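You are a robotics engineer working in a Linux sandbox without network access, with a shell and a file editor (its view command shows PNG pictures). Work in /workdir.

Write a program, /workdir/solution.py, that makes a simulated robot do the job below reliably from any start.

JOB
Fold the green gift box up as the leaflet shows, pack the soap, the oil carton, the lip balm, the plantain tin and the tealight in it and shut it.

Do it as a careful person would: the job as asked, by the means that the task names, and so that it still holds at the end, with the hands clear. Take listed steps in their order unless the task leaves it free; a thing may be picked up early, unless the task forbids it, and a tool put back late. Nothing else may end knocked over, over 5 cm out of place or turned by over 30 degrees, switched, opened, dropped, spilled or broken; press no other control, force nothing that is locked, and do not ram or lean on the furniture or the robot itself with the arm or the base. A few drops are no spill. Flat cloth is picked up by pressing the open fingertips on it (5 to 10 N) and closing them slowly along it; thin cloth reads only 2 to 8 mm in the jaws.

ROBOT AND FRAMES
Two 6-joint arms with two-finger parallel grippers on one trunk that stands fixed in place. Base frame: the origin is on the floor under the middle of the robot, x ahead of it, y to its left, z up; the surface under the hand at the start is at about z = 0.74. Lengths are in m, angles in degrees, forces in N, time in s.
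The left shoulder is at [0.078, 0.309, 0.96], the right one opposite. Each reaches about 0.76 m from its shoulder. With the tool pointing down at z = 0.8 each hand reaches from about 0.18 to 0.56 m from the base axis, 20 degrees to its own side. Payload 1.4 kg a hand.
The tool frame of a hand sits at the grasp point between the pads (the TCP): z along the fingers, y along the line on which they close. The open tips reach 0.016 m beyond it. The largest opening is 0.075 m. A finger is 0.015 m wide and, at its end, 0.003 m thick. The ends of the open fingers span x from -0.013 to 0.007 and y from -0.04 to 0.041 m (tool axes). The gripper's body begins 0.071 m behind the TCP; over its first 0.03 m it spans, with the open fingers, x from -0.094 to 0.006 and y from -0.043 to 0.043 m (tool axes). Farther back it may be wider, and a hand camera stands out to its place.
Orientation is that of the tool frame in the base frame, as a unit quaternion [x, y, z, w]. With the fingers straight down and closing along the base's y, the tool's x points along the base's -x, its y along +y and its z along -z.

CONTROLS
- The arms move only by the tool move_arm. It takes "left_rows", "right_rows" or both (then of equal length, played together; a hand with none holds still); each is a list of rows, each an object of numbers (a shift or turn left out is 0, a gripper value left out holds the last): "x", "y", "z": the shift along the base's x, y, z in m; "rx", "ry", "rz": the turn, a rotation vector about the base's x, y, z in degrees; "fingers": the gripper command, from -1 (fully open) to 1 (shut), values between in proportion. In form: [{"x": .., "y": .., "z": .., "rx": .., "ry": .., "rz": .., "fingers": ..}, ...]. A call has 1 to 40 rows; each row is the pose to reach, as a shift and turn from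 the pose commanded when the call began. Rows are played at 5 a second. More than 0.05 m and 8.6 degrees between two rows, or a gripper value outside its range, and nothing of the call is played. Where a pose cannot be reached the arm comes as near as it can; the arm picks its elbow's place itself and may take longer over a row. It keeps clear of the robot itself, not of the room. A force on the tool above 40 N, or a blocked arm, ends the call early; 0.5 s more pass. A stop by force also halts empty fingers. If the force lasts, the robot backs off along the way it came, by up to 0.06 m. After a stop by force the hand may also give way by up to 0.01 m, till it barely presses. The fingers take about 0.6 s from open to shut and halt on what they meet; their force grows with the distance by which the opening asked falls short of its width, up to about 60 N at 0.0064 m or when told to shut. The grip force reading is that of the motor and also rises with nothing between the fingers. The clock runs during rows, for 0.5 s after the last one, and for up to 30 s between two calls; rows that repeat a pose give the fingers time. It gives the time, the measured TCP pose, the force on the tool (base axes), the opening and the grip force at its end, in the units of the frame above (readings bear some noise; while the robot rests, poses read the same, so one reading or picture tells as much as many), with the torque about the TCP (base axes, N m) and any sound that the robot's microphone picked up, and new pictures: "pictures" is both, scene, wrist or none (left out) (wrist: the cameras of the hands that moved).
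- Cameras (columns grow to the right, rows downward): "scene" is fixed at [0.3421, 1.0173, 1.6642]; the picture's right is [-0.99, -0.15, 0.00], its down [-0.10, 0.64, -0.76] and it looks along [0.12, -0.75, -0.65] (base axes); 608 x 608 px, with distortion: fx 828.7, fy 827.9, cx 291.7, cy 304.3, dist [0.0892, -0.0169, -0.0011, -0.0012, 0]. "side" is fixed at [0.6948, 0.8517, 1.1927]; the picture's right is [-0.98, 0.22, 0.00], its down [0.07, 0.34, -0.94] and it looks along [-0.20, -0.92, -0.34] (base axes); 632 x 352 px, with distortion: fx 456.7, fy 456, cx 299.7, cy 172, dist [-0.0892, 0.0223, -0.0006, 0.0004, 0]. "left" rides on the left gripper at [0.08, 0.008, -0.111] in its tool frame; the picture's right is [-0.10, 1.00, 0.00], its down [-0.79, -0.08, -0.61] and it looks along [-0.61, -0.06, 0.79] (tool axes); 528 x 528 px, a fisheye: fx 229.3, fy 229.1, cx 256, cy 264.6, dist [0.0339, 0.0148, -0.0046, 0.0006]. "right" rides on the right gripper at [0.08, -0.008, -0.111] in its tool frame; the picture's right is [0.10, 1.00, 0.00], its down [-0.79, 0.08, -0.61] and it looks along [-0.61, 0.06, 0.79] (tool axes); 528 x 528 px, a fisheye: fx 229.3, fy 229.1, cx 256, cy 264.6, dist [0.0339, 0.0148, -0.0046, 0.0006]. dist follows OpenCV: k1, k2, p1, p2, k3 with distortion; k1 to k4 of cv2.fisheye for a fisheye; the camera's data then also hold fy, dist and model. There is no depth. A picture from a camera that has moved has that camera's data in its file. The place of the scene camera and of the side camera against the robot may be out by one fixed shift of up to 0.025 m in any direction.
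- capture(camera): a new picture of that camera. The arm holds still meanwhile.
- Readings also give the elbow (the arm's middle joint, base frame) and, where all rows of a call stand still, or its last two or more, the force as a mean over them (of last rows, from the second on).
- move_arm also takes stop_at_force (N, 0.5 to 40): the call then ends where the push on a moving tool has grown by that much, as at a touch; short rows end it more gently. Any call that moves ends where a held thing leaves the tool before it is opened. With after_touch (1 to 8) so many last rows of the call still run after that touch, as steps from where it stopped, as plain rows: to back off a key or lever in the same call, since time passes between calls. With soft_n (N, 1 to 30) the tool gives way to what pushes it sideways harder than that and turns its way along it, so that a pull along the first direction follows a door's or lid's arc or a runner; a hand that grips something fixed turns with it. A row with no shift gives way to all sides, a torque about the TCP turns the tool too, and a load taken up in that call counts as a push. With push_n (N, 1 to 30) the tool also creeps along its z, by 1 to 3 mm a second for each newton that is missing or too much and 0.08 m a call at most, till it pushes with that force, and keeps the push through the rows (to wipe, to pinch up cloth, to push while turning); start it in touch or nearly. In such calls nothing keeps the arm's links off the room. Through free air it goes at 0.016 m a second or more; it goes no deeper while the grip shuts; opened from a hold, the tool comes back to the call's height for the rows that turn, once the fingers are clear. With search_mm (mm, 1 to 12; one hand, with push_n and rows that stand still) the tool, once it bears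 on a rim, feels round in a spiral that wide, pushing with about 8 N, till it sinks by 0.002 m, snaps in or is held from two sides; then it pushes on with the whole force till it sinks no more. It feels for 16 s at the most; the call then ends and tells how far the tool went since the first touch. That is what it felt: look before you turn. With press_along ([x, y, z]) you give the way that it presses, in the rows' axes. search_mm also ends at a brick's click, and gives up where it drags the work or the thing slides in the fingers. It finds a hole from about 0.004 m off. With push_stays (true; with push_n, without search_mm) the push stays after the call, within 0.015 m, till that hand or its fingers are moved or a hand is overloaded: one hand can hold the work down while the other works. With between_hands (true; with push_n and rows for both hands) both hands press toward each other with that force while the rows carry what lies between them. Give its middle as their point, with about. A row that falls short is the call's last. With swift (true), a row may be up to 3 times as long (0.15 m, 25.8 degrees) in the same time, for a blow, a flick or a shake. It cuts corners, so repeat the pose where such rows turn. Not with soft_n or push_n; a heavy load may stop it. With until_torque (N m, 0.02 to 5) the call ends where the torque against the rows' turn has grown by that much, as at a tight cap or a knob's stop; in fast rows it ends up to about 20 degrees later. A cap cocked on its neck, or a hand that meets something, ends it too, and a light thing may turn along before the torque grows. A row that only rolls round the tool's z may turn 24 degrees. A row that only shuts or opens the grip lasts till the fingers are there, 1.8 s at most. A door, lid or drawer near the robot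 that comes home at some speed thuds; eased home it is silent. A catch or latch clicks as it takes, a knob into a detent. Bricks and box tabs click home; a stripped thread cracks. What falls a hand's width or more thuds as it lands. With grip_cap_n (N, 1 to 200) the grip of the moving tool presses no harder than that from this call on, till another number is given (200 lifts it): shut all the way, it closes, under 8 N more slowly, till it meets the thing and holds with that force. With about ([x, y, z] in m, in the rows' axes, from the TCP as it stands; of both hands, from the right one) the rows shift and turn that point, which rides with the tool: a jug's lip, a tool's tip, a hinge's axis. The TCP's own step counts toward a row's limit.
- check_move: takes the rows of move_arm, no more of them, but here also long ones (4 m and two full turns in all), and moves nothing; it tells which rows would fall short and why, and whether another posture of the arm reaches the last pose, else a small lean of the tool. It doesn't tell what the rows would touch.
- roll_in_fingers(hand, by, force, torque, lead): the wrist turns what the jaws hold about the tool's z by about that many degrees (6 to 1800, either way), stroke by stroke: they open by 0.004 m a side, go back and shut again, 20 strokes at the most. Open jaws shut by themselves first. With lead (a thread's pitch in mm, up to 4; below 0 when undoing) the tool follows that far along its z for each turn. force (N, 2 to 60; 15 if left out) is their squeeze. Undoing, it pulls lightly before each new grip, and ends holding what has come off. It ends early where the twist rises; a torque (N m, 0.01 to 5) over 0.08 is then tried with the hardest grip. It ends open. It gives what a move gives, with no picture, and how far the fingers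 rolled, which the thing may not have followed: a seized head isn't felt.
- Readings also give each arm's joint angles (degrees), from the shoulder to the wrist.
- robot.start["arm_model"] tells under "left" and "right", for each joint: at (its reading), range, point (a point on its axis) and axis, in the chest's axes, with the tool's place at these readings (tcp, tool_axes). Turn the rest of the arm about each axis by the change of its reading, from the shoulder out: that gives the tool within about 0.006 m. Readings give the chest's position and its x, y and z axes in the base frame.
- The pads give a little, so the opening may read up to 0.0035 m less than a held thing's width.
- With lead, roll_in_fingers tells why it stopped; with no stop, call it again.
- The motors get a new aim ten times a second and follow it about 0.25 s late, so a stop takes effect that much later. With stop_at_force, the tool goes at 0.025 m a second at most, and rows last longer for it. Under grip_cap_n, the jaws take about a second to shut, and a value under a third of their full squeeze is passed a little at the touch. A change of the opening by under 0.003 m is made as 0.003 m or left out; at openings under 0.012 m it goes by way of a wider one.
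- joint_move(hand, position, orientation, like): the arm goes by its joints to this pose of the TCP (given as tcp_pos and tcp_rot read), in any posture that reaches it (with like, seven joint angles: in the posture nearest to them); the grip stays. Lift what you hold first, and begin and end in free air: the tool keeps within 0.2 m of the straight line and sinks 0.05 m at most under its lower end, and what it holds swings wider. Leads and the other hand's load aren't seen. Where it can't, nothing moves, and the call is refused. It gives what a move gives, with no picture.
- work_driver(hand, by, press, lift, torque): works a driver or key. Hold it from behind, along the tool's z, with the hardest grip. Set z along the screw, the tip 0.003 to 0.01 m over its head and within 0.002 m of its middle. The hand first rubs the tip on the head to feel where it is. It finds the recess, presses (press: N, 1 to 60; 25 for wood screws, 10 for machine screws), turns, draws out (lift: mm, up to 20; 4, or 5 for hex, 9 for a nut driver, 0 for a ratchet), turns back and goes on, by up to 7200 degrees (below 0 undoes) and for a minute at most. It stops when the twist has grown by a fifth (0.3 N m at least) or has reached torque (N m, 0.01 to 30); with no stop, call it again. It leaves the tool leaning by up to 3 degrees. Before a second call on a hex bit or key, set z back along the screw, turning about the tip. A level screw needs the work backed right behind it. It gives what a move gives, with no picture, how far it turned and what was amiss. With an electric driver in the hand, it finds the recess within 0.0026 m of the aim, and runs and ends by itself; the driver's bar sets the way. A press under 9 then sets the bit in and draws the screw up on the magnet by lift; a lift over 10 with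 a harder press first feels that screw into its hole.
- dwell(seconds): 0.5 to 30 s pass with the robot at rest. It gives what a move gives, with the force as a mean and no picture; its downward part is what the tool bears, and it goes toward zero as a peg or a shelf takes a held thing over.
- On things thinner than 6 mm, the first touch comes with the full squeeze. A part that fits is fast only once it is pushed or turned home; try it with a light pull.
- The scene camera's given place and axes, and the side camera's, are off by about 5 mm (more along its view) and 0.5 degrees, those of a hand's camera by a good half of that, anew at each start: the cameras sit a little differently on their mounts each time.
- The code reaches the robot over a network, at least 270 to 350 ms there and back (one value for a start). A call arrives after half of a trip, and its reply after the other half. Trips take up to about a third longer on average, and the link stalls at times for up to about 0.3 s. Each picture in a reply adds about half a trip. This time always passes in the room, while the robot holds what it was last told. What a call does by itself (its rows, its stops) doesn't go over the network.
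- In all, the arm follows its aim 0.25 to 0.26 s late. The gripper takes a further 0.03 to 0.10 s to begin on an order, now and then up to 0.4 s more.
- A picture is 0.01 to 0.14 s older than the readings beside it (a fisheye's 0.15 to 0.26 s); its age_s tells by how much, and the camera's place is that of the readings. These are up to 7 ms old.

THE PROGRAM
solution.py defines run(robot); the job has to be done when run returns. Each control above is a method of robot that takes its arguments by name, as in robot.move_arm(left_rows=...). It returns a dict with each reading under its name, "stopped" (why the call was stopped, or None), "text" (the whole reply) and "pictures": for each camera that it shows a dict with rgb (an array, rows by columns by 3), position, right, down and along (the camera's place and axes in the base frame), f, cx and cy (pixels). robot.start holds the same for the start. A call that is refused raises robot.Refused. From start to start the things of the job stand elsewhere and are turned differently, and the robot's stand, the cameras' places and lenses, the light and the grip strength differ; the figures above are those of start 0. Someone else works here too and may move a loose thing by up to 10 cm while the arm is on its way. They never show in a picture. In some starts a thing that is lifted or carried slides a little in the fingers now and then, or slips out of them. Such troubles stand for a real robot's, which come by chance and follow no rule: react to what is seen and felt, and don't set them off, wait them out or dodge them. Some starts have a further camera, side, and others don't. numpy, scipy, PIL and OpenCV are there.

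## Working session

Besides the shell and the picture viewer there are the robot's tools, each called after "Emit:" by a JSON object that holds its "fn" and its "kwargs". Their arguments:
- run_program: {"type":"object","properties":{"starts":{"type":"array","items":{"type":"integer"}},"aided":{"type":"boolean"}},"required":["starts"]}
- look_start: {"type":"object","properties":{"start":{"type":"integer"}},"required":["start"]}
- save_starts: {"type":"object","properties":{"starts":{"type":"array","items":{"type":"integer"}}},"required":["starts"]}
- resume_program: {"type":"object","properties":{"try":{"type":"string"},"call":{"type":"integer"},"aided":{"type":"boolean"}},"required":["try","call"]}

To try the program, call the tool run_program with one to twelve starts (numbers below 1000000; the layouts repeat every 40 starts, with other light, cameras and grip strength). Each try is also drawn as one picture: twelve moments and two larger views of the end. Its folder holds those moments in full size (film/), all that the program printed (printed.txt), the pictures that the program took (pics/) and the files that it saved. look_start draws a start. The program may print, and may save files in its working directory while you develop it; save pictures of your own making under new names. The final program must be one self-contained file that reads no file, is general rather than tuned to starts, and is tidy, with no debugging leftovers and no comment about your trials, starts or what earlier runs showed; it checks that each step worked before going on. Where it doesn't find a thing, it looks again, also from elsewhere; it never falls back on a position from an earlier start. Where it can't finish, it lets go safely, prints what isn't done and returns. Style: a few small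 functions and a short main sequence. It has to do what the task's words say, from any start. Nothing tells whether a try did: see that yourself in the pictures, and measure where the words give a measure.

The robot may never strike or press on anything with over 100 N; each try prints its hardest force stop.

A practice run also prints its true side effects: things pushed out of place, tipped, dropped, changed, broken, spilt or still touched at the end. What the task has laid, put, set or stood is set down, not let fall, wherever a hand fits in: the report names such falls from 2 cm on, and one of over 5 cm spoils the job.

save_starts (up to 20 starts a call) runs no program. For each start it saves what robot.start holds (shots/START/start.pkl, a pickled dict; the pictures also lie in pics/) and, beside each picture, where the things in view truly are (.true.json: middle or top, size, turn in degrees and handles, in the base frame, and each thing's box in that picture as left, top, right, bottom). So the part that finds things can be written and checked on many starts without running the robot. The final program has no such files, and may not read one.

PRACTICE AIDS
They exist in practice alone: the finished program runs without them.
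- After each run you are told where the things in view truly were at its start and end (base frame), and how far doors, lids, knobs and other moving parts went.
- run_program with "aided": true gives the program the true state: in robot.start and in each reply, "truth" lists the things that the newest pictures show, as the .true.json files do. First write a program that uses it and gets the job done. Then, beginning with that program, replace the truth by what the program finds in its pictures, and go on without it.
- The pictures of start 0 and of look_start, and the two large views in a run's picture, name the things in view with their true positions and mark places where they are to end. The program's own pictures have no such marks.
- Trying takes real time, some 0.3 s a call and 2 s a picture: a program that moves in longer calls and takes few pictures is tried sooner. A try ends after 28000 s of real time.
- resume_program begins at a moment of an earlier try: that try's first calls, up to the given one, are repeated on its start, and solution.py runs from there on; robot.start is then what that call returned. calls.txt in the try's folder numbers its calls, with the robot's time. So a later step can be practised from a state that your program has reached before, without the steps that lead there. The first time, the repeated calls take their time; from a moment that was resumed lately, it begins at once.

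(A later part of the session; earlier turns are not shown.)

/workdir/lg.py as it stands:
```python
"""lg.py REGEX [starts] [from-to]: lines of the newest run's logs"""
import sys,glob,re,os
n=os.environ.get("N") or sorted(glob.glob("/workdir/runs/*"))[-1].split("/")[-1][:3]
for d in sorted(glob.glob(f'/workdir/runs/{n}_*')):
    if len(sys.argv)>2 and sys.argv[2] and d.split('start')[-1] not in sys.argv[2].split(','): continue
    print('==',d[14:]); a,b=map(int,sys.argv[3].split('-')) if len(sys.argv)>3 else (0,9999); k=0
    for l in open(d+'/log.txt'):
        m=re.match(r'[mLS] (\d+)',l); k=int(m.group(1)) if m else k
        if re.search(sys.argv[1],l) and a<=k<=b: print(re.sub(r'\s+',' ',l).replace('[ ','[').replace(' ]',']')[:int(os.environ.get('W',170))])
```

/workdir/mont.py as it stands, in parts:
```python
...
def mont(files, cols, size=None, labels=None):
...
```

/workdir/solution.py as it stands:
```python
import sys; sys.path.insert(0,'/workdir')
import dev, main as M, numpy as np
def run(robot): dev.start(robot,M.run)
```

```bash
cd /workdir; grep -A3 REACH runs/071_start28/log.txt | cut -c1-400; python3 lg.py '^[mLP]' 34 195-250 | grep -v 'travel' | cut -c1-160; python3 lg.py '^[mLKP]' 34 306-447 | grep -v 'travel\|move<stroke' | cut -c1-190
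```

```text
m 208 t450 move<pin l (-58 144 4) e(8 -4 -1) w0 g46   REACH  93.2, -1.1]
left_elbow: [0.1311, 0.2491, 1.2148]
left hand out of reach, approached as far as the arm can: row 10 (row 10: the arm would meet the robot's body;
X ^^^^^^^^^^^^^^^^^^^^^^^|  File "/workdir/dev.py", line 55, in move|    def move(a,*w,**k): _move(a,*w,**k); snap(a.cell)|                        ~~~~~^^^^^^^^^^|  File "/workdir/main.py", line 556, in move|    self.play(rows + rows[-1:] * wait, cap)|    ~~~~~~~~~^^^^^^^^^^^^^^^^^^^^^^^^^^^^^^|  File "/workdir/main.py", line 593, in play|    raise Blocked(reply["stopped"] or "out of reach")|main.
== 071_start34
L 198 approach<pin r [170, 272] d[-0.6 -1.8 0.1] err [0.3 -0.6 1.5 -0.2 1.4 0.8] 
m 199 t389 move<pin r (45 -178 0) e(5 -2 2) w0 g42 
L 203 approach<turn_ear l [162, 100] d[-0.5 -2.3 0.1] err [-0.3 0.4 -0.4 -0.2 0.6 0.3] 
m 204 t403 move<turn_ear l (-90 99 28) e(-1 -2 2) w2 g19 nfe=21 ns=84 
m 205 t410 move<turn_ear l (-86 30 30) e(-1 2 1) w2 g19 nfe=150 
m 206 t414 move<turn_ear l (-64 63 77) e(-1 0 1) w20 g0 nfe=82 ns=77 
L 209 turn_ear<turn_ears l [120, 208] d[0.2 -2.6 0.3] err [-0.1 0.6 -0.5 -0.6 0.6 0.1] BAD nfe:0/82 
m 211 t424 move<rise r (53 -175 62) e(-3 -5 1) w0 g42 
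P 19 (-1, [1.0, -10.0, 20.0], (50, -180)) 
L 216 approach<pin r [189, 257] d[-0.3 -2.3 0.2] err [0.2 -0.6 1.5 -0.3 1.4 0.8] BAD nfe:1/82 
m 217 t438 move<pin r (46 -179 0) e(4 -1 3) w0 g40 
L 221 approach<turn_ear l [170, 96] d[-0.4 -2.9 0.2] err [-0.2 0.4 -0.6 -0. 0.6 0.3] BAD nfe:1/82 
m 222 t452 move<turn_ear l (-93 97 29) e(1 -0 2) w0 g32 
m 223 t459 move<turn_ear l (-87 33 31) e(0 -1 -0) w0 g32 nfe=148 ns=69 
m 224 t462 move<turn_ear l (-63 62 76) e(-2 1 2) w20 g0 nfe=86 
L 227 turn_ear<turn_ears l [140, 201] d[-1. -2.9 0.2] err [-0. 0.5 -0.6 -0.5 0.7 0.1] BAD nfe:10/86 
m 229 t472 move<rise r (55 -176 61) e(-4 -3 2) w0 g40 
P 22 (-1, [1.0, -10.0, 20.0], (50, -180)) 
L 234 approach<pin r [220, 250] d[-1. -2.5 0.3] err [0.3 -0.6 1.5 -0.3 1.4 0.8] BAD nfe:10/86 
m 235 t487 move<pin r (45 -180 0) e(5 0 2) w0 g44 
L 239 approach<turn_ear l [182, 134] d[-1. -3. 0.3] err [-0.2 0.2 -0.5 0. 0.5 0.4] BAD nfe:9/86 
m 240 t500 move<turn_ear l (-93 99 29) e(2 -2 2) w0 g5 
m 241 t507 move<turn_ear l (-85 31 30) e(-2 1 1) w0 g6 nfe=146 ns=65 
m 242 t511 move<turn_ear l (-65 62 76) e(-1 1 1) w20 g0 nfe=86 
L 245 turn_ear<turn_ears l [126, 211] d[-1.5 -2.8 0.2] err [-0. 0.5 -0.5 -0.4 0.7 0.2] 
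m 247 t521 move<rise r (54 -177 62) e(-3 -3 1) w0 g44 
P 25 (1, [-1.0, -10.0, -2.0], (-50, 140)) 
== 071_start34
L 309 approach<crease l [163, 158] d[-0.8 -2.4 0.8] err [-0.3 0.3 -0.5 -0.1 0.1 0.4] BAD nbe:92/86 fbe:130/82 
m 310 t689 move<prise l (-24 148 11) e(4 -2 2) w60 g0 
m 311 t690 settle<prise l (-17 146 14) e(-3 0 -1) w60 g0 
m 312 t693 move<prise l (-24 143 -1) e(4 -7 2) w60 g0 box(364 -5 -1) 
m 313 t700 move<prise l (-24 141 -1) e(4 -4 2) w55 g8 
m 314 t702 move<prise l (-27 126 15) e(7 1 8) w34 g0 
L 319 stroke<crease l [160, 164] d[-0.2 -2.2 0.9] err [-0.1 0.4 -0.5 -0.1 0.2 0.4] BAD nbe:92/86 fbe:130/82 
K top l lean55 sway10 -0->-0 
m 320 t713 move<prise l (-24 148 11) e(4 -2 2) w60 g0 
m 321 t714 settle<prise l (-19 146 11) e(-1 0 2) w60 g0 
m 322 t718 move<prise l (-25 143 -2) e(5 -6 3) w60 g0 box(364 -7 0) 
m 323 t724 move<prise l (-24 140 -2) e(4 -4 3) w53 g7 
m 324 t727 move<prise l (-28 124 13) e(8 3 10) w29 g0 
L 329 stroke<crease l [175, 171] d[-0.5 -2.2 0.1] err [-0.1 0.5 -0.6 -0. 0.2 0.4] BAD nbe:92/86 fbe:130/81 
K top l lean55 sway10 -0->-0 
m 330 t737 move<prise l (-23 148 11) e(3 -2 1) w60 g0 
m 331 t738 settle<prise l (-21 145 12) e(1 1 1) w60 g0 
m 332 t742 move<prise l (-25 143 -2) e(5 -6 3) w60 g0 
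m 333 t748 move<prise l (-26 141 -2) e(6 -4 3) w54 g8 
m 334 t751 move<prise l (-34 127 14) e(14 0 9) w33 g0 
L 339 stroke<crease l [160, 165] d[-0.6 -2.7 0.6] err [-0.1 0.5 -0.6 0. 0.3 0.6] BAD nbe:92/86 fbe:130/81 
K top l lean55 sway10 -0->-0 
L 343 approach<crease l [158, 139] d[-0.5 -2.9 0.6] err [-0.3 0.3 -0.6 0.1 0.2 0.6] BAD nbe:92/86 fbe:130/81 
m 344 t767 move<prise l (-4 148 10) e(4 -3 2) w60 g0 
m 345 t768 settle<prise l (1 144 13) e(-1 2 -1) w60 g0 
m 346 t771 move<prise l (-5 143 -1) e(5 -7 3) w60 g0 
m 347 t777 move<prise l (-5 141 -2) e(4 -5 3) w56 g6 
m 348 t781 move<prise l (-8 127 15) e(8 -0 8) w35 g0 top=8 
L 353 stroke<crease l [165, 146] d[-0.6 -3. 0.7] err [0. 0.5 -0.7 0.1 0.3 0.5] BAD nbe:92/86 fbe:130/81 
K top l lean55 sway20 -0->6 
L 357 approach<crease l [158, 146] d[-0.7 -3.1 0.7] err [-0. 0.4 -0.8 0.1 0.2 0.6] BAD nbe:92/86 fbe:130/81 
m 358 t796 move<prise l (-3 147 11) e(3 -1 1) w60 g0 
m 359 t797 settle<prise l (1 145 11) e(-1 1 1) w60 g0 
m 360 t801 move<prise l (-4 143 -2) e(4 -7 3) w60 g0 
m 361 t807 move<prise l (-4 141 -2) e(4 -4 3) w53 g6 
m 362 t810 move<prise l (-7 132 21) e(7 -5 2) w46 g8 top=39 inner=14 
L 367 stroke<crease l [163, 149] d[-0.8 -3.1 0.8] err [0. 0.5 -0.7 0.1 0.2 0.6] BAD nbe:91/86 fbe:130/81 
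K top l lean55 sway10 6->11 
L 372 approach<crease r [135, 147] d[-1.5 -2.2 0.7] err [0.2 -0.3 1.8 0. 1.8 0.5] BAD nbe:91/86 fbe:130/81 
m 373 t833 move<set_anchor r (-22 135 11) e(2 2 -0) w75 g0 
m 374 t834 settle<set_anchor r (-18 135 9) e(-2 2 2) w75 g0 
m 375 t836 move<set_anchor r (-21 133 -0) e(1 4 3) w75 g0 
m 376 t841 move<squash r (-23 112 19) e(3 -9 -13) w55 g11 top=67 inner=15 
L 381 stroke<crease r [105, 133] d[-1.3 -2.3 0.7] err [0.2 -0.3 1.7 -0. 1.8 0.7] BAD top:46/33 inner:0/15 nbe:91/86 fbe:130/81 
K top r lean46 sway10 11->47 
m 382 t851 move<set_anchor r (-22 118 11) e(2 3 0) w75 g0 box(365 -22 -1) top=29 
m 383 t853 settle<set_anchor r (-18 124 11) e(-2 -3 0) w75 g0 
m 384 t855 move<set_anchor r (-22 120 -1) e(2 1 4) w75 g0 
m 385 t859 move<squash r (-23 86 4) e(3 3 4) w13 g1 nfe=88 top=115 inner=42 ffe=88 
L 390 stroke<crease r [110, 141] d[-1.7 -1.5 0.3] err [0.2 -0.2 1.8 -0.1 1.8 0.6] BAD top:76/57 inner:1/21 ns:73/69 nbe:91/86 fbe:130/81 
K top r lean46 sway10 47->77 
L 395 approach<crease r [123, 180] d[-0.2 -2.7 0.] err [0.3 -0.3 1.6 -0.1 2. 0.5] BAD top:76/57 inner:1/21 nbe:91/86 fbe:130/81 
m 396 t877 move<set_anchor r (-27 95 9) e(7 1 2) w75 g0 box(368 -33 -1) top=44 inner=15 
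m 397 t878 settle<set_anchor r (-19 97 11) e(-1 -1 -0) w75 g0 
m 398 t881 move<set_anchor r (-22 95 0) e(2 1 3) w75 g0 
m 399 t882 move<tip_front r (-22 88 1) e(2 -0 2) w60 g0 top=54 inner=20 
m 400 t891 move<tip_front r (-25 70 18) e(6 7 5) w43 g10 nfe=100 top=91 front=46 inner=16 ffe=91 
L 405 stroke<crease r [97, 174] d[-0.9 -2.4 0.6] err [0.1 -0.4 1.8 -0.1 1.9 0.8] BAD front:2/14 top:76/45 inner:1/17 nbe:91/85 fbe:130/81 
K front r lean46 sway10 -0->2 
m 406 t901 move<set_anchor r (-24 93 10) e(5 2 1) w75 g0 
m 407 t902 settle<set_anchor r (-18 95 11) e(-2 -0 0) w75 g0 
m 408 t905 move<set_anchor r (-21 93 0) e(1 2 3) w74 g0 
m 409 t907 move<tip_front r (-21 86 1) e(1 1 1) w60 g4 top=60 inner=20 
m 410 t915 move<tip_front r (-23 74 18) e(3 3 6) w46 g9 box(370 2 -5) nfe=98 top=74 front=64 inner=17 ffe=87 
L 415 stroke<crease r [108, 192] d[-1.5 -1.2 0.3] err [0.3 -0.2 1.8 -0.2 2. 0.7] BAD top:76/58 inner:2/20 nbe:91/85 fbe:130/81 
K front r lean46 sway10 2->27 
P 25 (-1, [0, -1, 0], (0, -55)) 
L 421 approach<pin r [135, 209] d[-1.6 -0.9 0.3] err [0.3 -0.5 1.6 -0.2 1.9 0.4] BAD top:77/58 inner:2/20 fbe:130/81 
m 422 t942 move<pin r (-4 -53 3) e(4 -2 0) w0 g40 box(379 12 -5) 
L 426 approach<lock_front l [74, 196] d[-2.1 -1.6 0.5] err [-0.1 0.1 -0.5 0. 0.2 0.4] BAD top:75/58 inner:1/20 fbe:130/81 
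m 427 t951 move<lock_front l (-0 99 40) e(0 0 2) w75 g0 
m 428 t952 settle<lock_front l (2 100 40) e(-2 -0 2) w75 g0 box(381 13 -5) 
m 429 t954 move<guide l (-3 73 35) e(3 -1 2) w75 g0 
m 430 t955 move<guide l (-4 62 43) e(5 -1 1) w75 g1 front=43 
m 431 t957 move<guide l (-4 56 48) e(7 -1 1) w75 g2 front=52 
m 432 t958 move<guide l (-3 52 52) e(8 -1 1) w75 g2 front=62 
m 433 t959 move<guide l (-3 44 57) e(10 1 -1) w75 g2 nfe=94 top=54 front=76 ffe=87 
m 434 t960 move<guide l (-3 38 55) e(12 3 -3) w75 g1 nfe=109 top=48 front=89 ffe=102 
m 435 t962 move<guide l (-3 35 55) e(13 6 -6) w75 g2 nfe=115 ns=72 front=94 ffe=108 
m 436 t963 move<guide l (-2 40 50) e(14 8 -9) w61 g2 nfe=119 front=96 ffe=121 
m 437 t965 move<guide l (-0 47 46) e(13 10 -13) w44 g2 nfe=123 ns=74 
m 438 t966 move<guide l (0 48 44) e(13 11 -17) w42 g4 ffe=123 
m 439 t967 move<guide l (-0 49 45) e(13 12 -23) w38 g2 nfe=126 
m 440 t968 move<guide l (-0 49 46) e(11 13 -29) w33 g2 top=51 ffe=126 
m 441 t970 move<guide l (0 48 48) e(8 14 -35) w30 g8 nfe=128 
m 442 t971 move<guide l (0 48 50) e(6 15 -40) w26 g13 ns=76 
m 443 t972 move<guide l (1 49 51) e(4 16 -43) w21 g5 top=54 ffe=129 
m 444 t973 move<lock_front l (1 56 54) e(-1 -3 -40) w34 g0 nfe=130 
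m 445 t975 settle<lock_front l (-1 55 48) e(1 -2 -34) w33 g0 top=57 
m 446 t976 settle<lock_front l (1 56 55) e(-1 -3 -41) w34 g0 inner=18 STOP stopped in row 2 (left hand): the force on th 
m 447 t978 after_stop<settle r (-8 -59 3) e(1 -4 0) w0 g40 
```

```bash
cd /workdir; ls runs/071_start34/film; ls runs/071_start34/pics | tail -8; cat mont.py | head -20
```

```text
00_0s.png
01_84s.png
02_154s.png
03_277s.png
04_385s.png
05_482s.png
06_616s.png
07_709s.png
08_787s.png
09_848s.png
10_897s.png
11_979s.png
444_scene.json
444_scene.png
445_right.json
445_right.png
449_scene.json
449_scene.png
450_left.json
450_left.png
import sys, cv2, numpy as np
def mont(files, cols, size=None, labels=None):
    ims=[cv2.imread(f) if isinstance(f,str) else f for f in files]
    if size: ims=[cv2.resize(i,(size,int(size*i.shape[0]/i.shape[1])),interpolation=cv2.INTER_AREA if size<i.shape[1] else cv2.INTER_CUBIC) for i in ims]
    h=max(i.shape[0] for i in ims); w=max(i.shape[1] for i in ims)
    rows=(len(ims)+cols-1)//cols
    out=np.zeros((rows*h,cols*w,3),np.uint8)
    for k,i in enumerate(ims):
        r,c=divmod(k,cols); out[r*h:r*h+i.shape[0],c*w:c*w+i.shape[1]]=i
        if labels: cv2.putText(out,str(labels[k]),(c*w+4,r*h+16),0,0.55,(0,255,255),2)
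    return out
```

```bash
cd /workdir; python3 -c "
from mont import *
d='runs/071_start34/'
im=cv2.imread(d+'film/11_979s.png'); print(im.shape)
cv2.imwrite('v/a.png',mont([d+'film/11_979s.png',d+'pics/450_left.png'],2,700))"
```

```text
(400, 640, 3)
```

View /workdir/v/a.png

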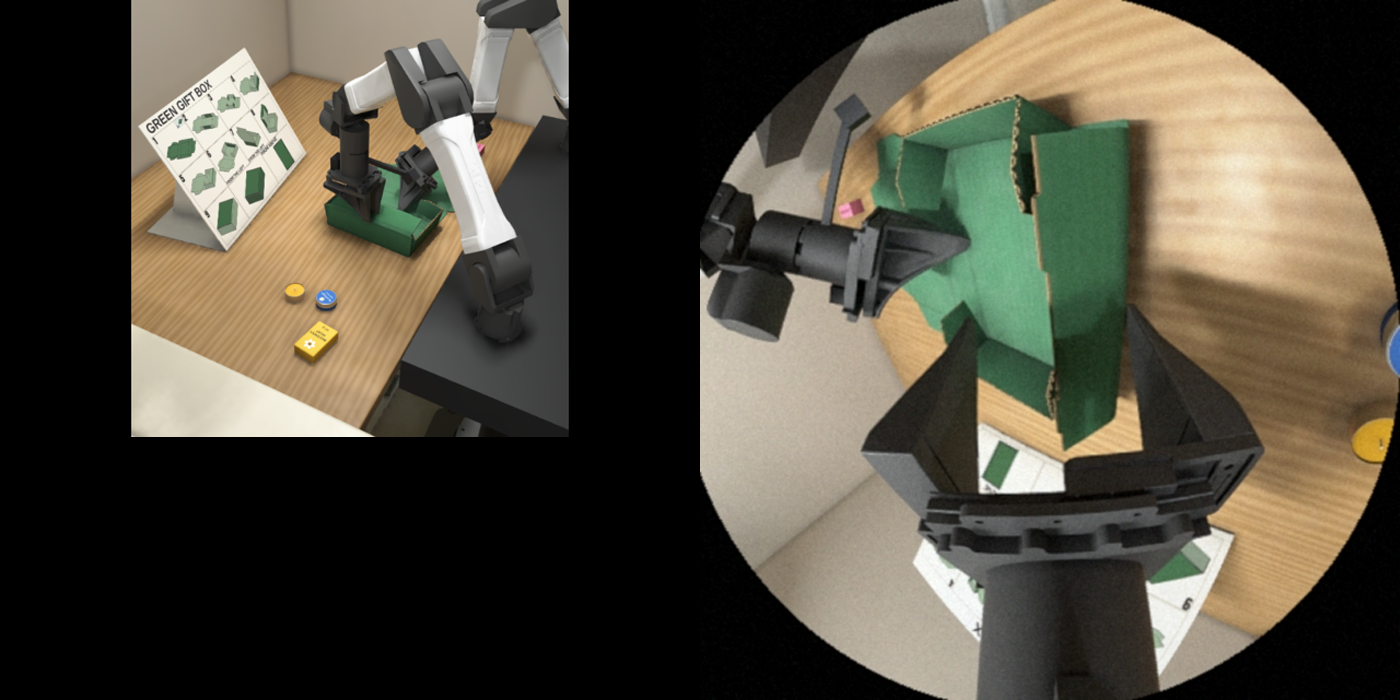

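```bash
cd /workdir; ls -d runs/05[5-9]* runs/060*; for d in runs/060*; do echo $d; cat $d/log.txt $d/printed.txt 2>/dev/null | cut -c1-230 | tail -45; done | head -75
```

```text
runs/055_start34
runs/056_start34
runs/057_start34
runs/058_start34
runs/059_start34
runs/060_start34
runs/060_start34
resumed /workdir/runs/059_start34/snaps.pkl 300
 settle left [-0.8 -0.5  0.5]
301 t998 at w32.3 g1.8 l [-0.7 68.6 14.6] [-0.8 36.3 14.5] F [-9.  8.  2.] [0.405, -0.007] 175.0 0 bear-=81 wing-=86 fear-=90 side-=91 top=98 front=90 inner=52 flap=85 wing+=90 bear+=-9 side+=90 fear+=90
302 t1000 shut w17.5 g42.4 l [ 1.2 68.2 17.9] [ 1.3 50.7 18. ] F [ 6. -3.  3.] [0.405, -0.008] 175.0 2 bear-=81 wing-=86 fear-=90 back=2 side-=88 top=80 front=89 inner=88 flap=85 wing+=90 bear+=-9 side+=88 fear+=90
303 t1002 rock5 w9.0 g40.9 l [ 0.1 69.3 14.4] [ 0.2 60.3 14.9] F [11. -6.  2.] [0.406, -0.007] 175.0 1 bear-=81 wing-=86 fear-=90 side-=88 top=71 front=90 inner=109 flap=85 wing+=90 bear+=-9 side+=88 fear+=90
304 t1004 rock10 w9.0 g41.9 l [ 1.1 70.5 13.9] [ 1.1 61.5 14.8] F [ 8. -6.  2.] [0.407, -0.004] 177.0 3 bear-=81 wing-=86 fear-=90 side-=88 top=71 front=90 inner=109 flap=85 wing+=90 bear+=-9 side+=88 fear+=90
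305 t1005 rock15 w9.2 g43.7 l [ 0.  70.9 13.5] [-0.1 61.8 15. ] F [ 8. -7.  3.] [0.409, -0.001] 178.0 6 bear-=81 wing-=86 fear-=90 side-=88 top=71 front=90 inner=109 flap=85 wing+=90 bear+=-9 side+=88 fear+=90
306 t1007 rock20 w9.5 g44.2 l [ 0.9 70.4 12.9] [ 0.6 61.2 15.2] F [ 6. -7.  3.] [0.41, 0.002] 179.0 9 bear-=81 wing-=86 fear-=90 side-=88 top=70 front=90 inner=110 flap=85 wing+=90 bear+=-9 side+=88 fear+=90
307 t1008 rock25 w9.2 g42.6 l [-0.3 70.  12.6] [-0.5 61.3 15.6] F [ 4. -4.  4.] [0.41, 0.004] 178.0 16 bear-=81 wing-=86 fear-=90 side-=88 top=71 front=90 inner=109 flap=85 wing+=90 bear+=-9 side+=88 fear+=90
308 t1011 rock12 w8.8 g41.2 l [-0.8 68.2 13. ] [-1.  59.5 14.5] F [-6.  6.  5.] [0.408, 0.0] 177.0 8 bear-=81 wing-=86 fear-=90 side-=88 top=74 front=90 inner=107 flap=85 wing+=90 bear+=-9 side+=88 fear+=90
309 t1013 rock0 w8.5 g42.2 l [-0.2 67.8 13.8] [-0.2 59.3 13.6] F [-9.  7.  4.] [0.405, -0.004] 175.0 0 bear-=81 wing-=86 fear-=90 side-=89 top=76 front=90 inner=104 flap=85 wing+=90 bear+=-9 side+=88 fear+=90
310 t1015 light w8.5 g41.8 l [-0.8 68.1 14.2] [-0.8 59.6 14. ] F [-5.  6.  2.] [0.405, -0.006] 175.0 0 bear-=81 wing-=86 fear-=90 side-=89 top=76 front=90 inner=104 flap=85 wing+=90 bear+=-9 side+=89 fear+=90
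NOTE 311 ['heard: click, click']
311 t1018 open w29.5 g0.0 l [-0.3 79.  14.7] [-0.3 49.5 14.3] F [ 1. -1. -0.] [0.405, -0.006] 175.0 0 bear-=81 wing-=86 fear-=90 side-=89 top=82 front=90 inner=98 flap=85 wing+=90 bear+=-9 side+=89 fear+=90
312 t1020 up w29.5 g0.0 l [ 6.2 75.8 93.1] [ 6.2 46.3 93.1] F [ 1.  1. -2.] [0.405, -0.006] 175.0 0 bear-=81 wing-=86 fear-=90 side-=89 top=82 front=90 inner=98 flap=85 wing+=90 bear+=-9 side+=89 fear+=90
```

```bash
cd /workdir; for d in runs/05[4-9]*; do echo $d; cat $d/log.txt $d/printed.txt 2>/dev/null | head -1; done; cat runs/05[89]*/log.txt runs/05[89]*/printed.txt 2>/dev/null | grep -v '^ settle' | sed 's/bear-=81 wing-=86//; s/flap=85 wing+=90//' | cut -c1-190 | tail -42
```

```text
runs/054_start34
resumed /workdir/runs/046_start34/snaps.pkl 238
runs/055_start34
Traceback (most recent call last):
runs/056_start34
resumed /workdir/runs/054_start34/snaps.pkl 249
runs/057_start34
resumed /workdir/runs/042_start34/snaps.pkl 228
runs/058_start34
resumed /workdir/runs/042_start34/snaps.pkl 228
runs/059_start34
resumed /workdir/runs/056_start34/snaps.pkl 282
look right [ 0.8 -0.4  0.   0.7  2.4  1.4] 155 321
230 t811 hold r [ -8.2 -52.7   2. ]  F [-0. -1. 24.] [0.426, 0.007] -180.0 0  fear-=82 side-=78 top=12 front=53 inner=22 flap=86 wing+=90 bear+=75 side+=76 fear+=82
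look left [-0.4 -1.   1.4 -0.4 -0.1 -0.3] 212 411
234 t819 a0 e[-3.5616 -0.2744 -0.2651] o[-2.4931 -0.1921 -0.1856] g0 l [  3.6 121.6  53.6] [  3.5 101.6  62.7] F [-7.  3. -0.] [0.426, 0.007] -180.0 0  fear-=82 side-=78 top=12 front=56 inne
235 t821 a1 e[ 2.1864 -1.5442  1.0585] o[-0.9626 -1.273   0.5554] g0 l [ -2.3 102.   60.2] [-2.1 81.7 68.7] F [-0.  2. -4.] [0.426, 0.007] -180.0 0  fear-=85 side-=77 top=13 front=74 inner=2
236 t823 a2 e[ 4.0937  0.6291 -0.7676] o[ 1.903  -0.8326  0.0181] g0 l [-4.1 79.  63.7] [-4.1 61.6 70.4] F [-9.  6.  2.] [0.426, 0.007] -180.0 0  fear-=92 side-=77 top=13 front=90 inner=22 f
237 t824 a3 e[ 3.6202 -2.9539 -2.0333] o[ 4.4372 -2.9004 -1.4052] g0 l [-3.7 82.  58.3] [-3.5 57.4 66.5] F [-8.  4.  8.] [0.426, 0.007] -180.0 0  fear-=94 side-=77 top=19 front=91 inner=32 f
238 t826 a4 e[ 4.0055 -2.6519 -4.0561] o[ 7.241  -4.7567 -4.2445] g1 l [-4.1 80.1 55.9] [-3.9 55.2 63.5] F [-7.  5. 13.] [0.426, 0.007] -180.0 0  fear-=95 side-=77 top=21 front=92 inner=40 f
239 t827 a5 e[ 3.9701 -4.9817 -8.1562] o[10.0201 -8.2439 -9.9538] g0 l [-4.2 82.2 54.5] [-3.8 54.2 62.1] F [-5.  6. 17.] [0.426, 0.007] -180.0 0  fear-=95 side-=78 top=22 front=92 inner=45 f
240 t828 a6 e[ 3.7208 -4.1589 -9.9597] o[ 10.573   -9.3423 -14.1751] g0 l [-4.  78.  51.7] [-3.5 52.6 58.1] F [-6.  8. 20.] [0.426, 0.007] -180.0 0  fear-=95 side-=79 top=24 front=91 inner=6
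241 t829 a7 e[  3.5735  -3.4466 -13.3817] o[  8.8994  -8.0012 -16.0244] g0 l [-3.8 74.7 51.9] [-3.4 51.9 55.9] F [-6.  7. 22.] [0.426, 0.007] -180.0 0  fear-=95 side-=80 top=27 front=91 inne
242 t831 a8 e[  3.3467  -2.1104 -17.7646] o[  7.0188  -5.9178 -17.7684] g0 l [-3.5 70.1 53.4] [-3.2 52.1 55. ] F [-5.  6. 22.] [0.426, 0.007] -180.0 0  fear-=95 side-=80 top=29 front=91 inne
243 t832 a9 e[  3.0234   0.5754 -18.9548] o[  5.5668  -3.3608 -18.9134] g10 l [-3.  66.6 53.9] [-3.  52.1 54.3] F [-7.  7. 20.] [0.426, 0.007] -180.0 0  fear-=94 side-=81 top=28 front=91 inn
244 t834 a10 e[  2.7642   0.6771 -20.9746] o[  4.3433  -1.6714 -19.451 ] g15 l [-2.8 66.4 55.3] [-2.8 56.4 55.3] F [-5.  5. 18.] [0.426, 0.007] -180.0 0  fear-=94 side-=81 top=26 front=91 in
245 t835 sq w2.0 g0.0 l [-2.4 64.  60. ]  F [ 5. -2. 12.] [0.426, 0.007] -180.0 0  fear-=93 side-=81 top=24 front=91 inner=61 flap=86 wing+=90 bear+=75 side+=76 fear+=93
246 t837 open l [-2.  89.5 61.4] [-2.1 59.8 60.3] F [ 3. -1.  7.] [0.426, 0.007] -180.0 0  fear-=106 side-=81 top=24 front=93 inner=61 flap=86 wing+=90 bear+=75 side+=76 fear+=106
251 t851 end l [-166.5  477.9  209.8] [-129.   413.   207.7] F [6. 2. 1.] [0.426, 0.007] -180.0 0  fear-=82 side-=81 top=13 front=53 inner=41 flap=86 wing+=90 bear+=75 side+=81 fear+=82
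resumed /workdir/runs/056_start34/snaps.pkl 282
(0, -0.055) (54, 38, 26)
look right [ 0.9  0.3 -0.3  1.5  2.8  1. ] 142 378
284 t969 hold r [ -7.8 -56.7  -1. ]  F [-4. -4. 26.] [0.403, -0.009] 175.0 0  fear-=81 side-=82 top=87 front=46 inner=8  bear+=-9 side+=84 fear+=89
look left [-0.  -2.   2.9 -2.   0.8  0.6] 183 366
288 t978 a0 e[3.0553 0.7959 1.3334] o[1.5276 0.398  0.6667] g0 l [-3.3 94.1 20.5] [-2.6 36.1 68.1] F [-6.  2.  0.] [0.404, -0.008] 175.0 0  fear-=81 side-=82 top=82 front=45 inner=8  bear+=-
289 t979 a1 e[ 0.7086  1.0647 -0.056 ] o[1.8819 0.9303 0.6387] g0 l [-1.  84.9 24.6] [-0.2 27.1 72.4] F [-5.  4. -0.] [0.404, -0.008] 175.0 0  fear-=81 side-=82 top=82 front=51 inner=8  bear
290 t981 a2 e[ 1.254   2.3063 -0.8841] o[2.5089 2.0835 0.1967] g0 l [-1.5 78.5 28.6] [-0.6 20.9 76.7] F [ 2.  4. -4.] [0.404, -0.008] 175.0 0  fear-=84 side-=80 top=81 front=64 inner=8  bear
291 t982 a3 e[ 1.3564  2.4057 -1.1811] o[ 3.1871  3.2863 -0.3939] g0 l [-1.4 71.9 31.2] [-0.9 14.6 79.6] F [-1.  6. -5.] [0.404, -0.008] 175.0 0  fear-=95 side-=80 top=74 front=78 inner=8  b
292 t983 a4 e[ 1.6938  1.4068 -3.6456] o[ 4.034   3.9897 -2.2167] g0 l [-1.7 68.5 31.4] [-1.5 11.3 79.9] F [-8. 10.  0.] [0.404, -0.008] 175.0 0  fear-=102 side-=81 top=71 front=84 inner=8  
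293 t985 a5 e[ 1.6991  1.8183 -5.4019] o[ 4.8836  4.8989 -4.9176] g0 l [-1.8 66.2 31.3] [-1.3  9.  79.8] F [-7. 10.  2.] [0.404, -0.008] 175.0 0  fear-=107 side-=82 top=69 front=89 inner=8  
294 t986 a6 e[ 1.4264  2.1339 -5.1477] o[ 5.5968  5.9658 -7.4915] g2 l [-1.6 65.8 30.8] [-0.9 19.5 70.8] F [0. 6. 4.] [0.404, -0.008] 175.0 0  fear-=109 side-=83 top=68 front=92 inner=8  bea
295 t987 a7 e[ 1.2735  0.9027 -5.9964] o[  6.2335   6.4171 -10.4897] g2 l [-1.5 66.7 30.4] [-0.9 33.8 59.1] F [-3.  4.  7.] [0.404, -0.008] 175.0 0  fear-=108 side-=84 top=71 front=91 inner=
296 t989 a8 e[ 1.0263 -0.9797 -5.3938] o[  6.7467   5.9273 -13.1866] g1 l [-1.4 68.2 29.5] [-0.8 36.  54.8] F [-7.  7.  9.] [0.404, -0.008] 175.0 0  fear-=108 side-=86 top=72 front=91 inner=
297 t991 a9 e[ 0.5521 -1.9246  1.9416] o[  7.0228   4.965  -12.2158] g1 l [-1.1 69.9 22. ] [-0.3 37.  42.8] F [-6.  6. 12.] [0.404, -0.008] 175.0 0  fear-=99 side-=92 top=91 front=91 inner=1
STOP 298 stopped in row 2 (left hand): 
299 t995 a10 e[ 0.9383 -1.7062 22.0564] o[ 7.4919  4.1119 -1.1876] g2 l [-1.2 69.4  3.1] [-0.9 39.6 16.2] F [-5.  3.  9.] [0.404, -0.008] 175.0 0  fear-=90 side-=91 top=99 front=90 inner=51 
300 t996 a11 e[ 1.1861 -0.8083 17.3689] o[8.0849 3.7078 7.4969] g4 l [-2.1 67.2  7.9] [-2.2 40.5 16.4] F [-8.  5.  1.] [0.405, -0.007] 175.0 1  fear-=90 back=1 side-=91 top=99 front=90 inner
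301 t997 a12 e[0.9273 1.6276 7.4852] o[ 8.5486  4.5216 11.2395] g18 l [-1.6 66.  17.1] [-1.8 40.5 23.2] F [-9.  8.  2.] [0.405, -0.007] 175.0 5  fear-=90 back=5 side-=91 top=98 front=90 inne
302 t998 a13 e[-0.3739  4.4629 -2.8172] o[8.3617 6.753  9.8309] g27 l [-1.1 66.2 26.9] [-1.3 40.9 31.1] F [-10.   9.   1.] [0.406, -0.008] 175.0 9  fear-=90 back=9 side-=91 top=98 front=89 i
303 t1000 a14 e[-0.7427  6.6369 -5.3148] o[ 7.9903 10.0714  7.1735] g25 l [-0.6 66.9 29.3] [-0.7 41.3 31.8] F [-9.  8.  2.] [0.406, -0.008] 175.0 10  fear-=90 back=10 side-=91 top=98 front=8
304 t1001 a15 e[-1.5892  7.8901 -4.8149] o[ 7.1957 14.0165  4.766 ] g28 l [ 0.3 68.8 28.6] [ 0.2 43.5 31. ] F [0. 1. 4.] [0.406, -0.008] 175.0 10  fear-=90 back=10 side-=91 top=98 front=89 i
305 t1003 sq w24.3 g33.0 l [-0.5 68.7 17.5] [-0.8 44.5 18.9] F [3. 0. 6.] [0.402, -0.004] 176.0 4  fear-=90 back=4 side-=91 top=97 front=89 inner=62  bear+=-9 side+=91 fear+=90
306 t1005 open l [ 0.1 70.1 22. ] [ 0.1 39.1 22. ] F [-7.  6.  0.] [0.403, 0.001] 175.0 1  fear-=90 back=1 side-=91 top=97 front=88 inner=51  bear+=-9 side+=91 fear+=90
311 t1019 end l [-198.9  478.8  203.4] [-155.2  417.9  201.6] F [5. 3. 1.] [0.405, -0.009] 174.0 0  fear-=84 side-=86 top=79 front=52 inner=32  bear+=-9 side+=86 fear+=84
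```

```bash
cd /workdir; cat runs/054*/log.txt runs/056*/log.txt runs/05[46]*/printed.txt 2>/dev/null | grep -v '^ settle\|^look' | sed 's/bear-=[0-9]* //; s/wing-=86//; s/flap=8. wing+=90//; s/F \[[^]]*\]//; s/bear+.*//' | cut -c1-170 | head -50; cat runs/056*/solution.py | head -60
```

```text
resumed /workdir/runs/046_start34/snaps.pkl 238
left 1 -20 [-25, -25, -25]
left 1 -10 [-27, -27, -27]
left 1 0 [-29, -29, -29]
left 1 10 [-32, -32, -32]
left 1 20 [-36, -36, -36]
left -1 -20 [18, -2, -29]
left -1 -10 [-16, -24, -38]
left -1 0 [-21, -34, -61]
left -1 10 [-31, -56, -81]
left -1 20 [-53, -76, -97]
right 1 -20 [-1, -1, -1]
right 1 -10 [-3, -3, -3]
right 1 0 [-5, -5, -5]
right 1 10 [-9, -9, -9]
right 1 20 [-20, -20, -20]
right -1 -20 [25, 13, -1]
right -1 -10 [22, 16, 1]
right -1 0 [-16, -16, -16]
right -1 10 [-43, -43, -43]
right -1 20 [-70, -70, -70]
right -1 -10 12.810481849003136
240 t839  rest r [  0.3 160.   66.3] [ 0.8 85.  66.2]  [0.382, -0.027] 178.0 0  fear-=70 side-=76 top=32 inner=7  
243 t846  grip w66.0 g1.2 r [ -1.7 155.    0.8] [-1.4 89.   0.9]  [0.382, -0.03] 178.0 0  fear-=70 side-=76 top=34 inner=10  
244 t847  half w45.5 g0.2 r [  1.7 127.3  24.7] [ 1.6 88.3  1.2]  [0.382, -0.03] 178.0 0  fear-=70 side-=76 top=77 inner=21  
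245 t849  lean w15.5 g0.0 r [ 1.2 95.7 10.8] [ 1.5 87.2 -2.2]  [0.382, -0.029] 178.0 0  fear-=86 side-=77 top=128 inner=19  
246 t857  squash d27 to159 w12.0/11.4 g0.1 r [ 1.5 93.9  8. ] [ 1.7 87.3 -2.1]  [0.382, -0.029] 178.0 0  fear-=90 side-=75 top=138 inner=16  
247 t861  rest r [ -2.3 166.1  68.6] [-2.1 91.1 67.9]  [0.385, -0.025] 178.0 0  fear-=81 side-=75 top=81 inner=9  
249 t866 end r [ -70.7 -397.1  205.2] [-105.9 -463.3  205.5]  [0.385, -0.025] 178.0 0  fear-=81 side-=75 top=81 inner=9  
resumed /workdir/runs/054_start34/snaps.pkl 249
plan front left (1, 10, 0, 90.1, 15) (0, -0.055) (50, 38, 32)
251 t877 hold r [-10.5 -56.7   1.2]   [0.388, -0.022] 178.0 0  fear-=81 side-=75 top=81 inner=9  
253 t887 pinch w2.5 l [ -1.9 120.1  36. ]   [0.389, -0.021] 178.0 0  fear-=81 side-=75 top=84 inner=8  
254 t891  turn l [-1.5 93.5 79.9]   [0.389, -0.021] 178.0 5  fear-=81 back=6 side-=75 top=65 front=35 inner=5  
255 t895  rest l [ -3.6 112.5 110.1] [-3.3 64.5 96.2]  [0.389, -0.021] 178.0 0  fear-=81 side-=75 top=75 front=16 inner=8  
plan roll left (-1, 0, 0) (0, -0.055) (66, 26, 37)
260 t917 hold r [ -6.  -59.3   3.1]   [0.392, -0.015] 178.0 0  fear-=81 side-=75 top=75 front=16 inner=8  
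263 t925 a0 e[ 2.4107 -7.8939 -0.0069] o[ 1.6875 -5.5257 -0.0048] g0 l [ -2.9 110.7  17.7] [-2.4 42.6 49.3]  [0.392, -0.014] 178.0 0  fear-=81 side-=75 top=75 front=18 in
264 t927 a1 e[  0.8108 -16.0018   5.7412] o[  2.255 -16.727   4.014] g0 l [ -2.1 106.5  29.3] [-0.6 37.1 57.8]  [0.392, -0.014] 178.0 1  fear-=81 back=1 side-=75 top=75 f
265 t928 a2 e[  0.9449 -18.522    5.5549] o[  2.8348 -28.8611   7.6812] g1 l [ -2.7 100.9  35.7] [-0.4 30.3 60.9]  [0.392, -0.014] 178.0 1  fear-=81 back=1 side-=75 top=7
266 t930 a3 e[ 0.6041 -0.5256 -1.7163] o[  3.2451 -29.1171   6.4549] g0 l [-1.6 76.4 44.6] [ 0.5  5.9 70. ]  [0.392, -0.014] 178.0 0  fear-=93 side-=75 top=73 front=73 in
267 t931 a4 e[-0.0761 -1.2654 -0.2426] o[  3.107  -29.2048   6.1179] g0 l [-1.1 70.6 43.7] [ 1.2  0.1 69.1]  [0.392, -0.014] 178.0 0  fear-=102 side-=75 top=71 front=80 i
268 t933 a5 e[-0.227   3.9696 -0.7498] o[  2.948  -26.426    5.5931] g12 l [-0.5 70.6 38.9] [ 1.3 16.7 61.5]  [0.392, -0.014] 178.0 0  fear-=97 side-=75 top=71 front=79 i
269 t935 a6 e[-0.0896  2.3778  1.4564] o[  2.8853 -24.7616   6.6126] g22 l [-0.6 71.4 38.2] [ 1.  17.6 49.6]  [0.392, -0.014] 178.0 0  fear-=103 back=1 side-=75 top=80 fr
270 t936 a7 e[-0.7568  6.8961  0.3728] o[  2.3556 -19.9343   6.8735] g21 l [ 0.4 67.7 39.7] [ 1.7 13.  42. ]  [0.392, -0.014] 178.0 0  fear-=113 back=1 side-=75 top=82 fr
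271 t938 a8 e[-1.077   6.2551 -2.7898] o[  1.6017 -15.5557   4.9207] g23 l [ 0.6 69.8 40. ] [ 2.  15.1 36.8]  [0.392, -0.014] 178.0 0  fear-=108 back=1 side-=75 top=87 fr
272 t939 a9 e[-2.2621  2.6477 -9.1991] o[  0.0182 -13.7023  -1.5187] g22 l [ 1.7 75.7 39.6] [ 3.1 21.3 36.4]  [0.392, -0.014] 178.0 0  fear-=92 back=1 side-=75 top=92 fro
273 t940 a10 e[ -2.708    4.4258 -13.8584] o[ -1.8773 -10.6043 -11.2196] g21 l [ 2.3 77.1 38.5] [ 3.5 22.7 36. ]  [0.392, -0.014] 178.0 0  fear-=89 back=1 side-=75 top=92
274 t942 a11 e[ -2.8788   6.6456 -16.9334] o[ -3.8925  -5.9524 -23.073 ] g20 l [ 2.5 78.7 37.5] [ 3.7 24.3 36.2]  [0.392, -0.014] 178.0 0  fear-=89 back=1 side-=75 top=92
275 t943 a12 e[ -2.9094   8.5885 -17.344 ] o[ -4.9811   0.05   -29.5835] g20 l [ 1.7 80.9 35.8] [ 2.8 26.4 35.8]  [0.393, -0.014] 178.0 0  fear-=89 back=1 side-=75 top=92
import sys; sys.path.insert(0,'/workdir')
from steps import *
def run(robot): start(robot,exp)
def exp(b):
    front_up(b); front_roll(b)
```

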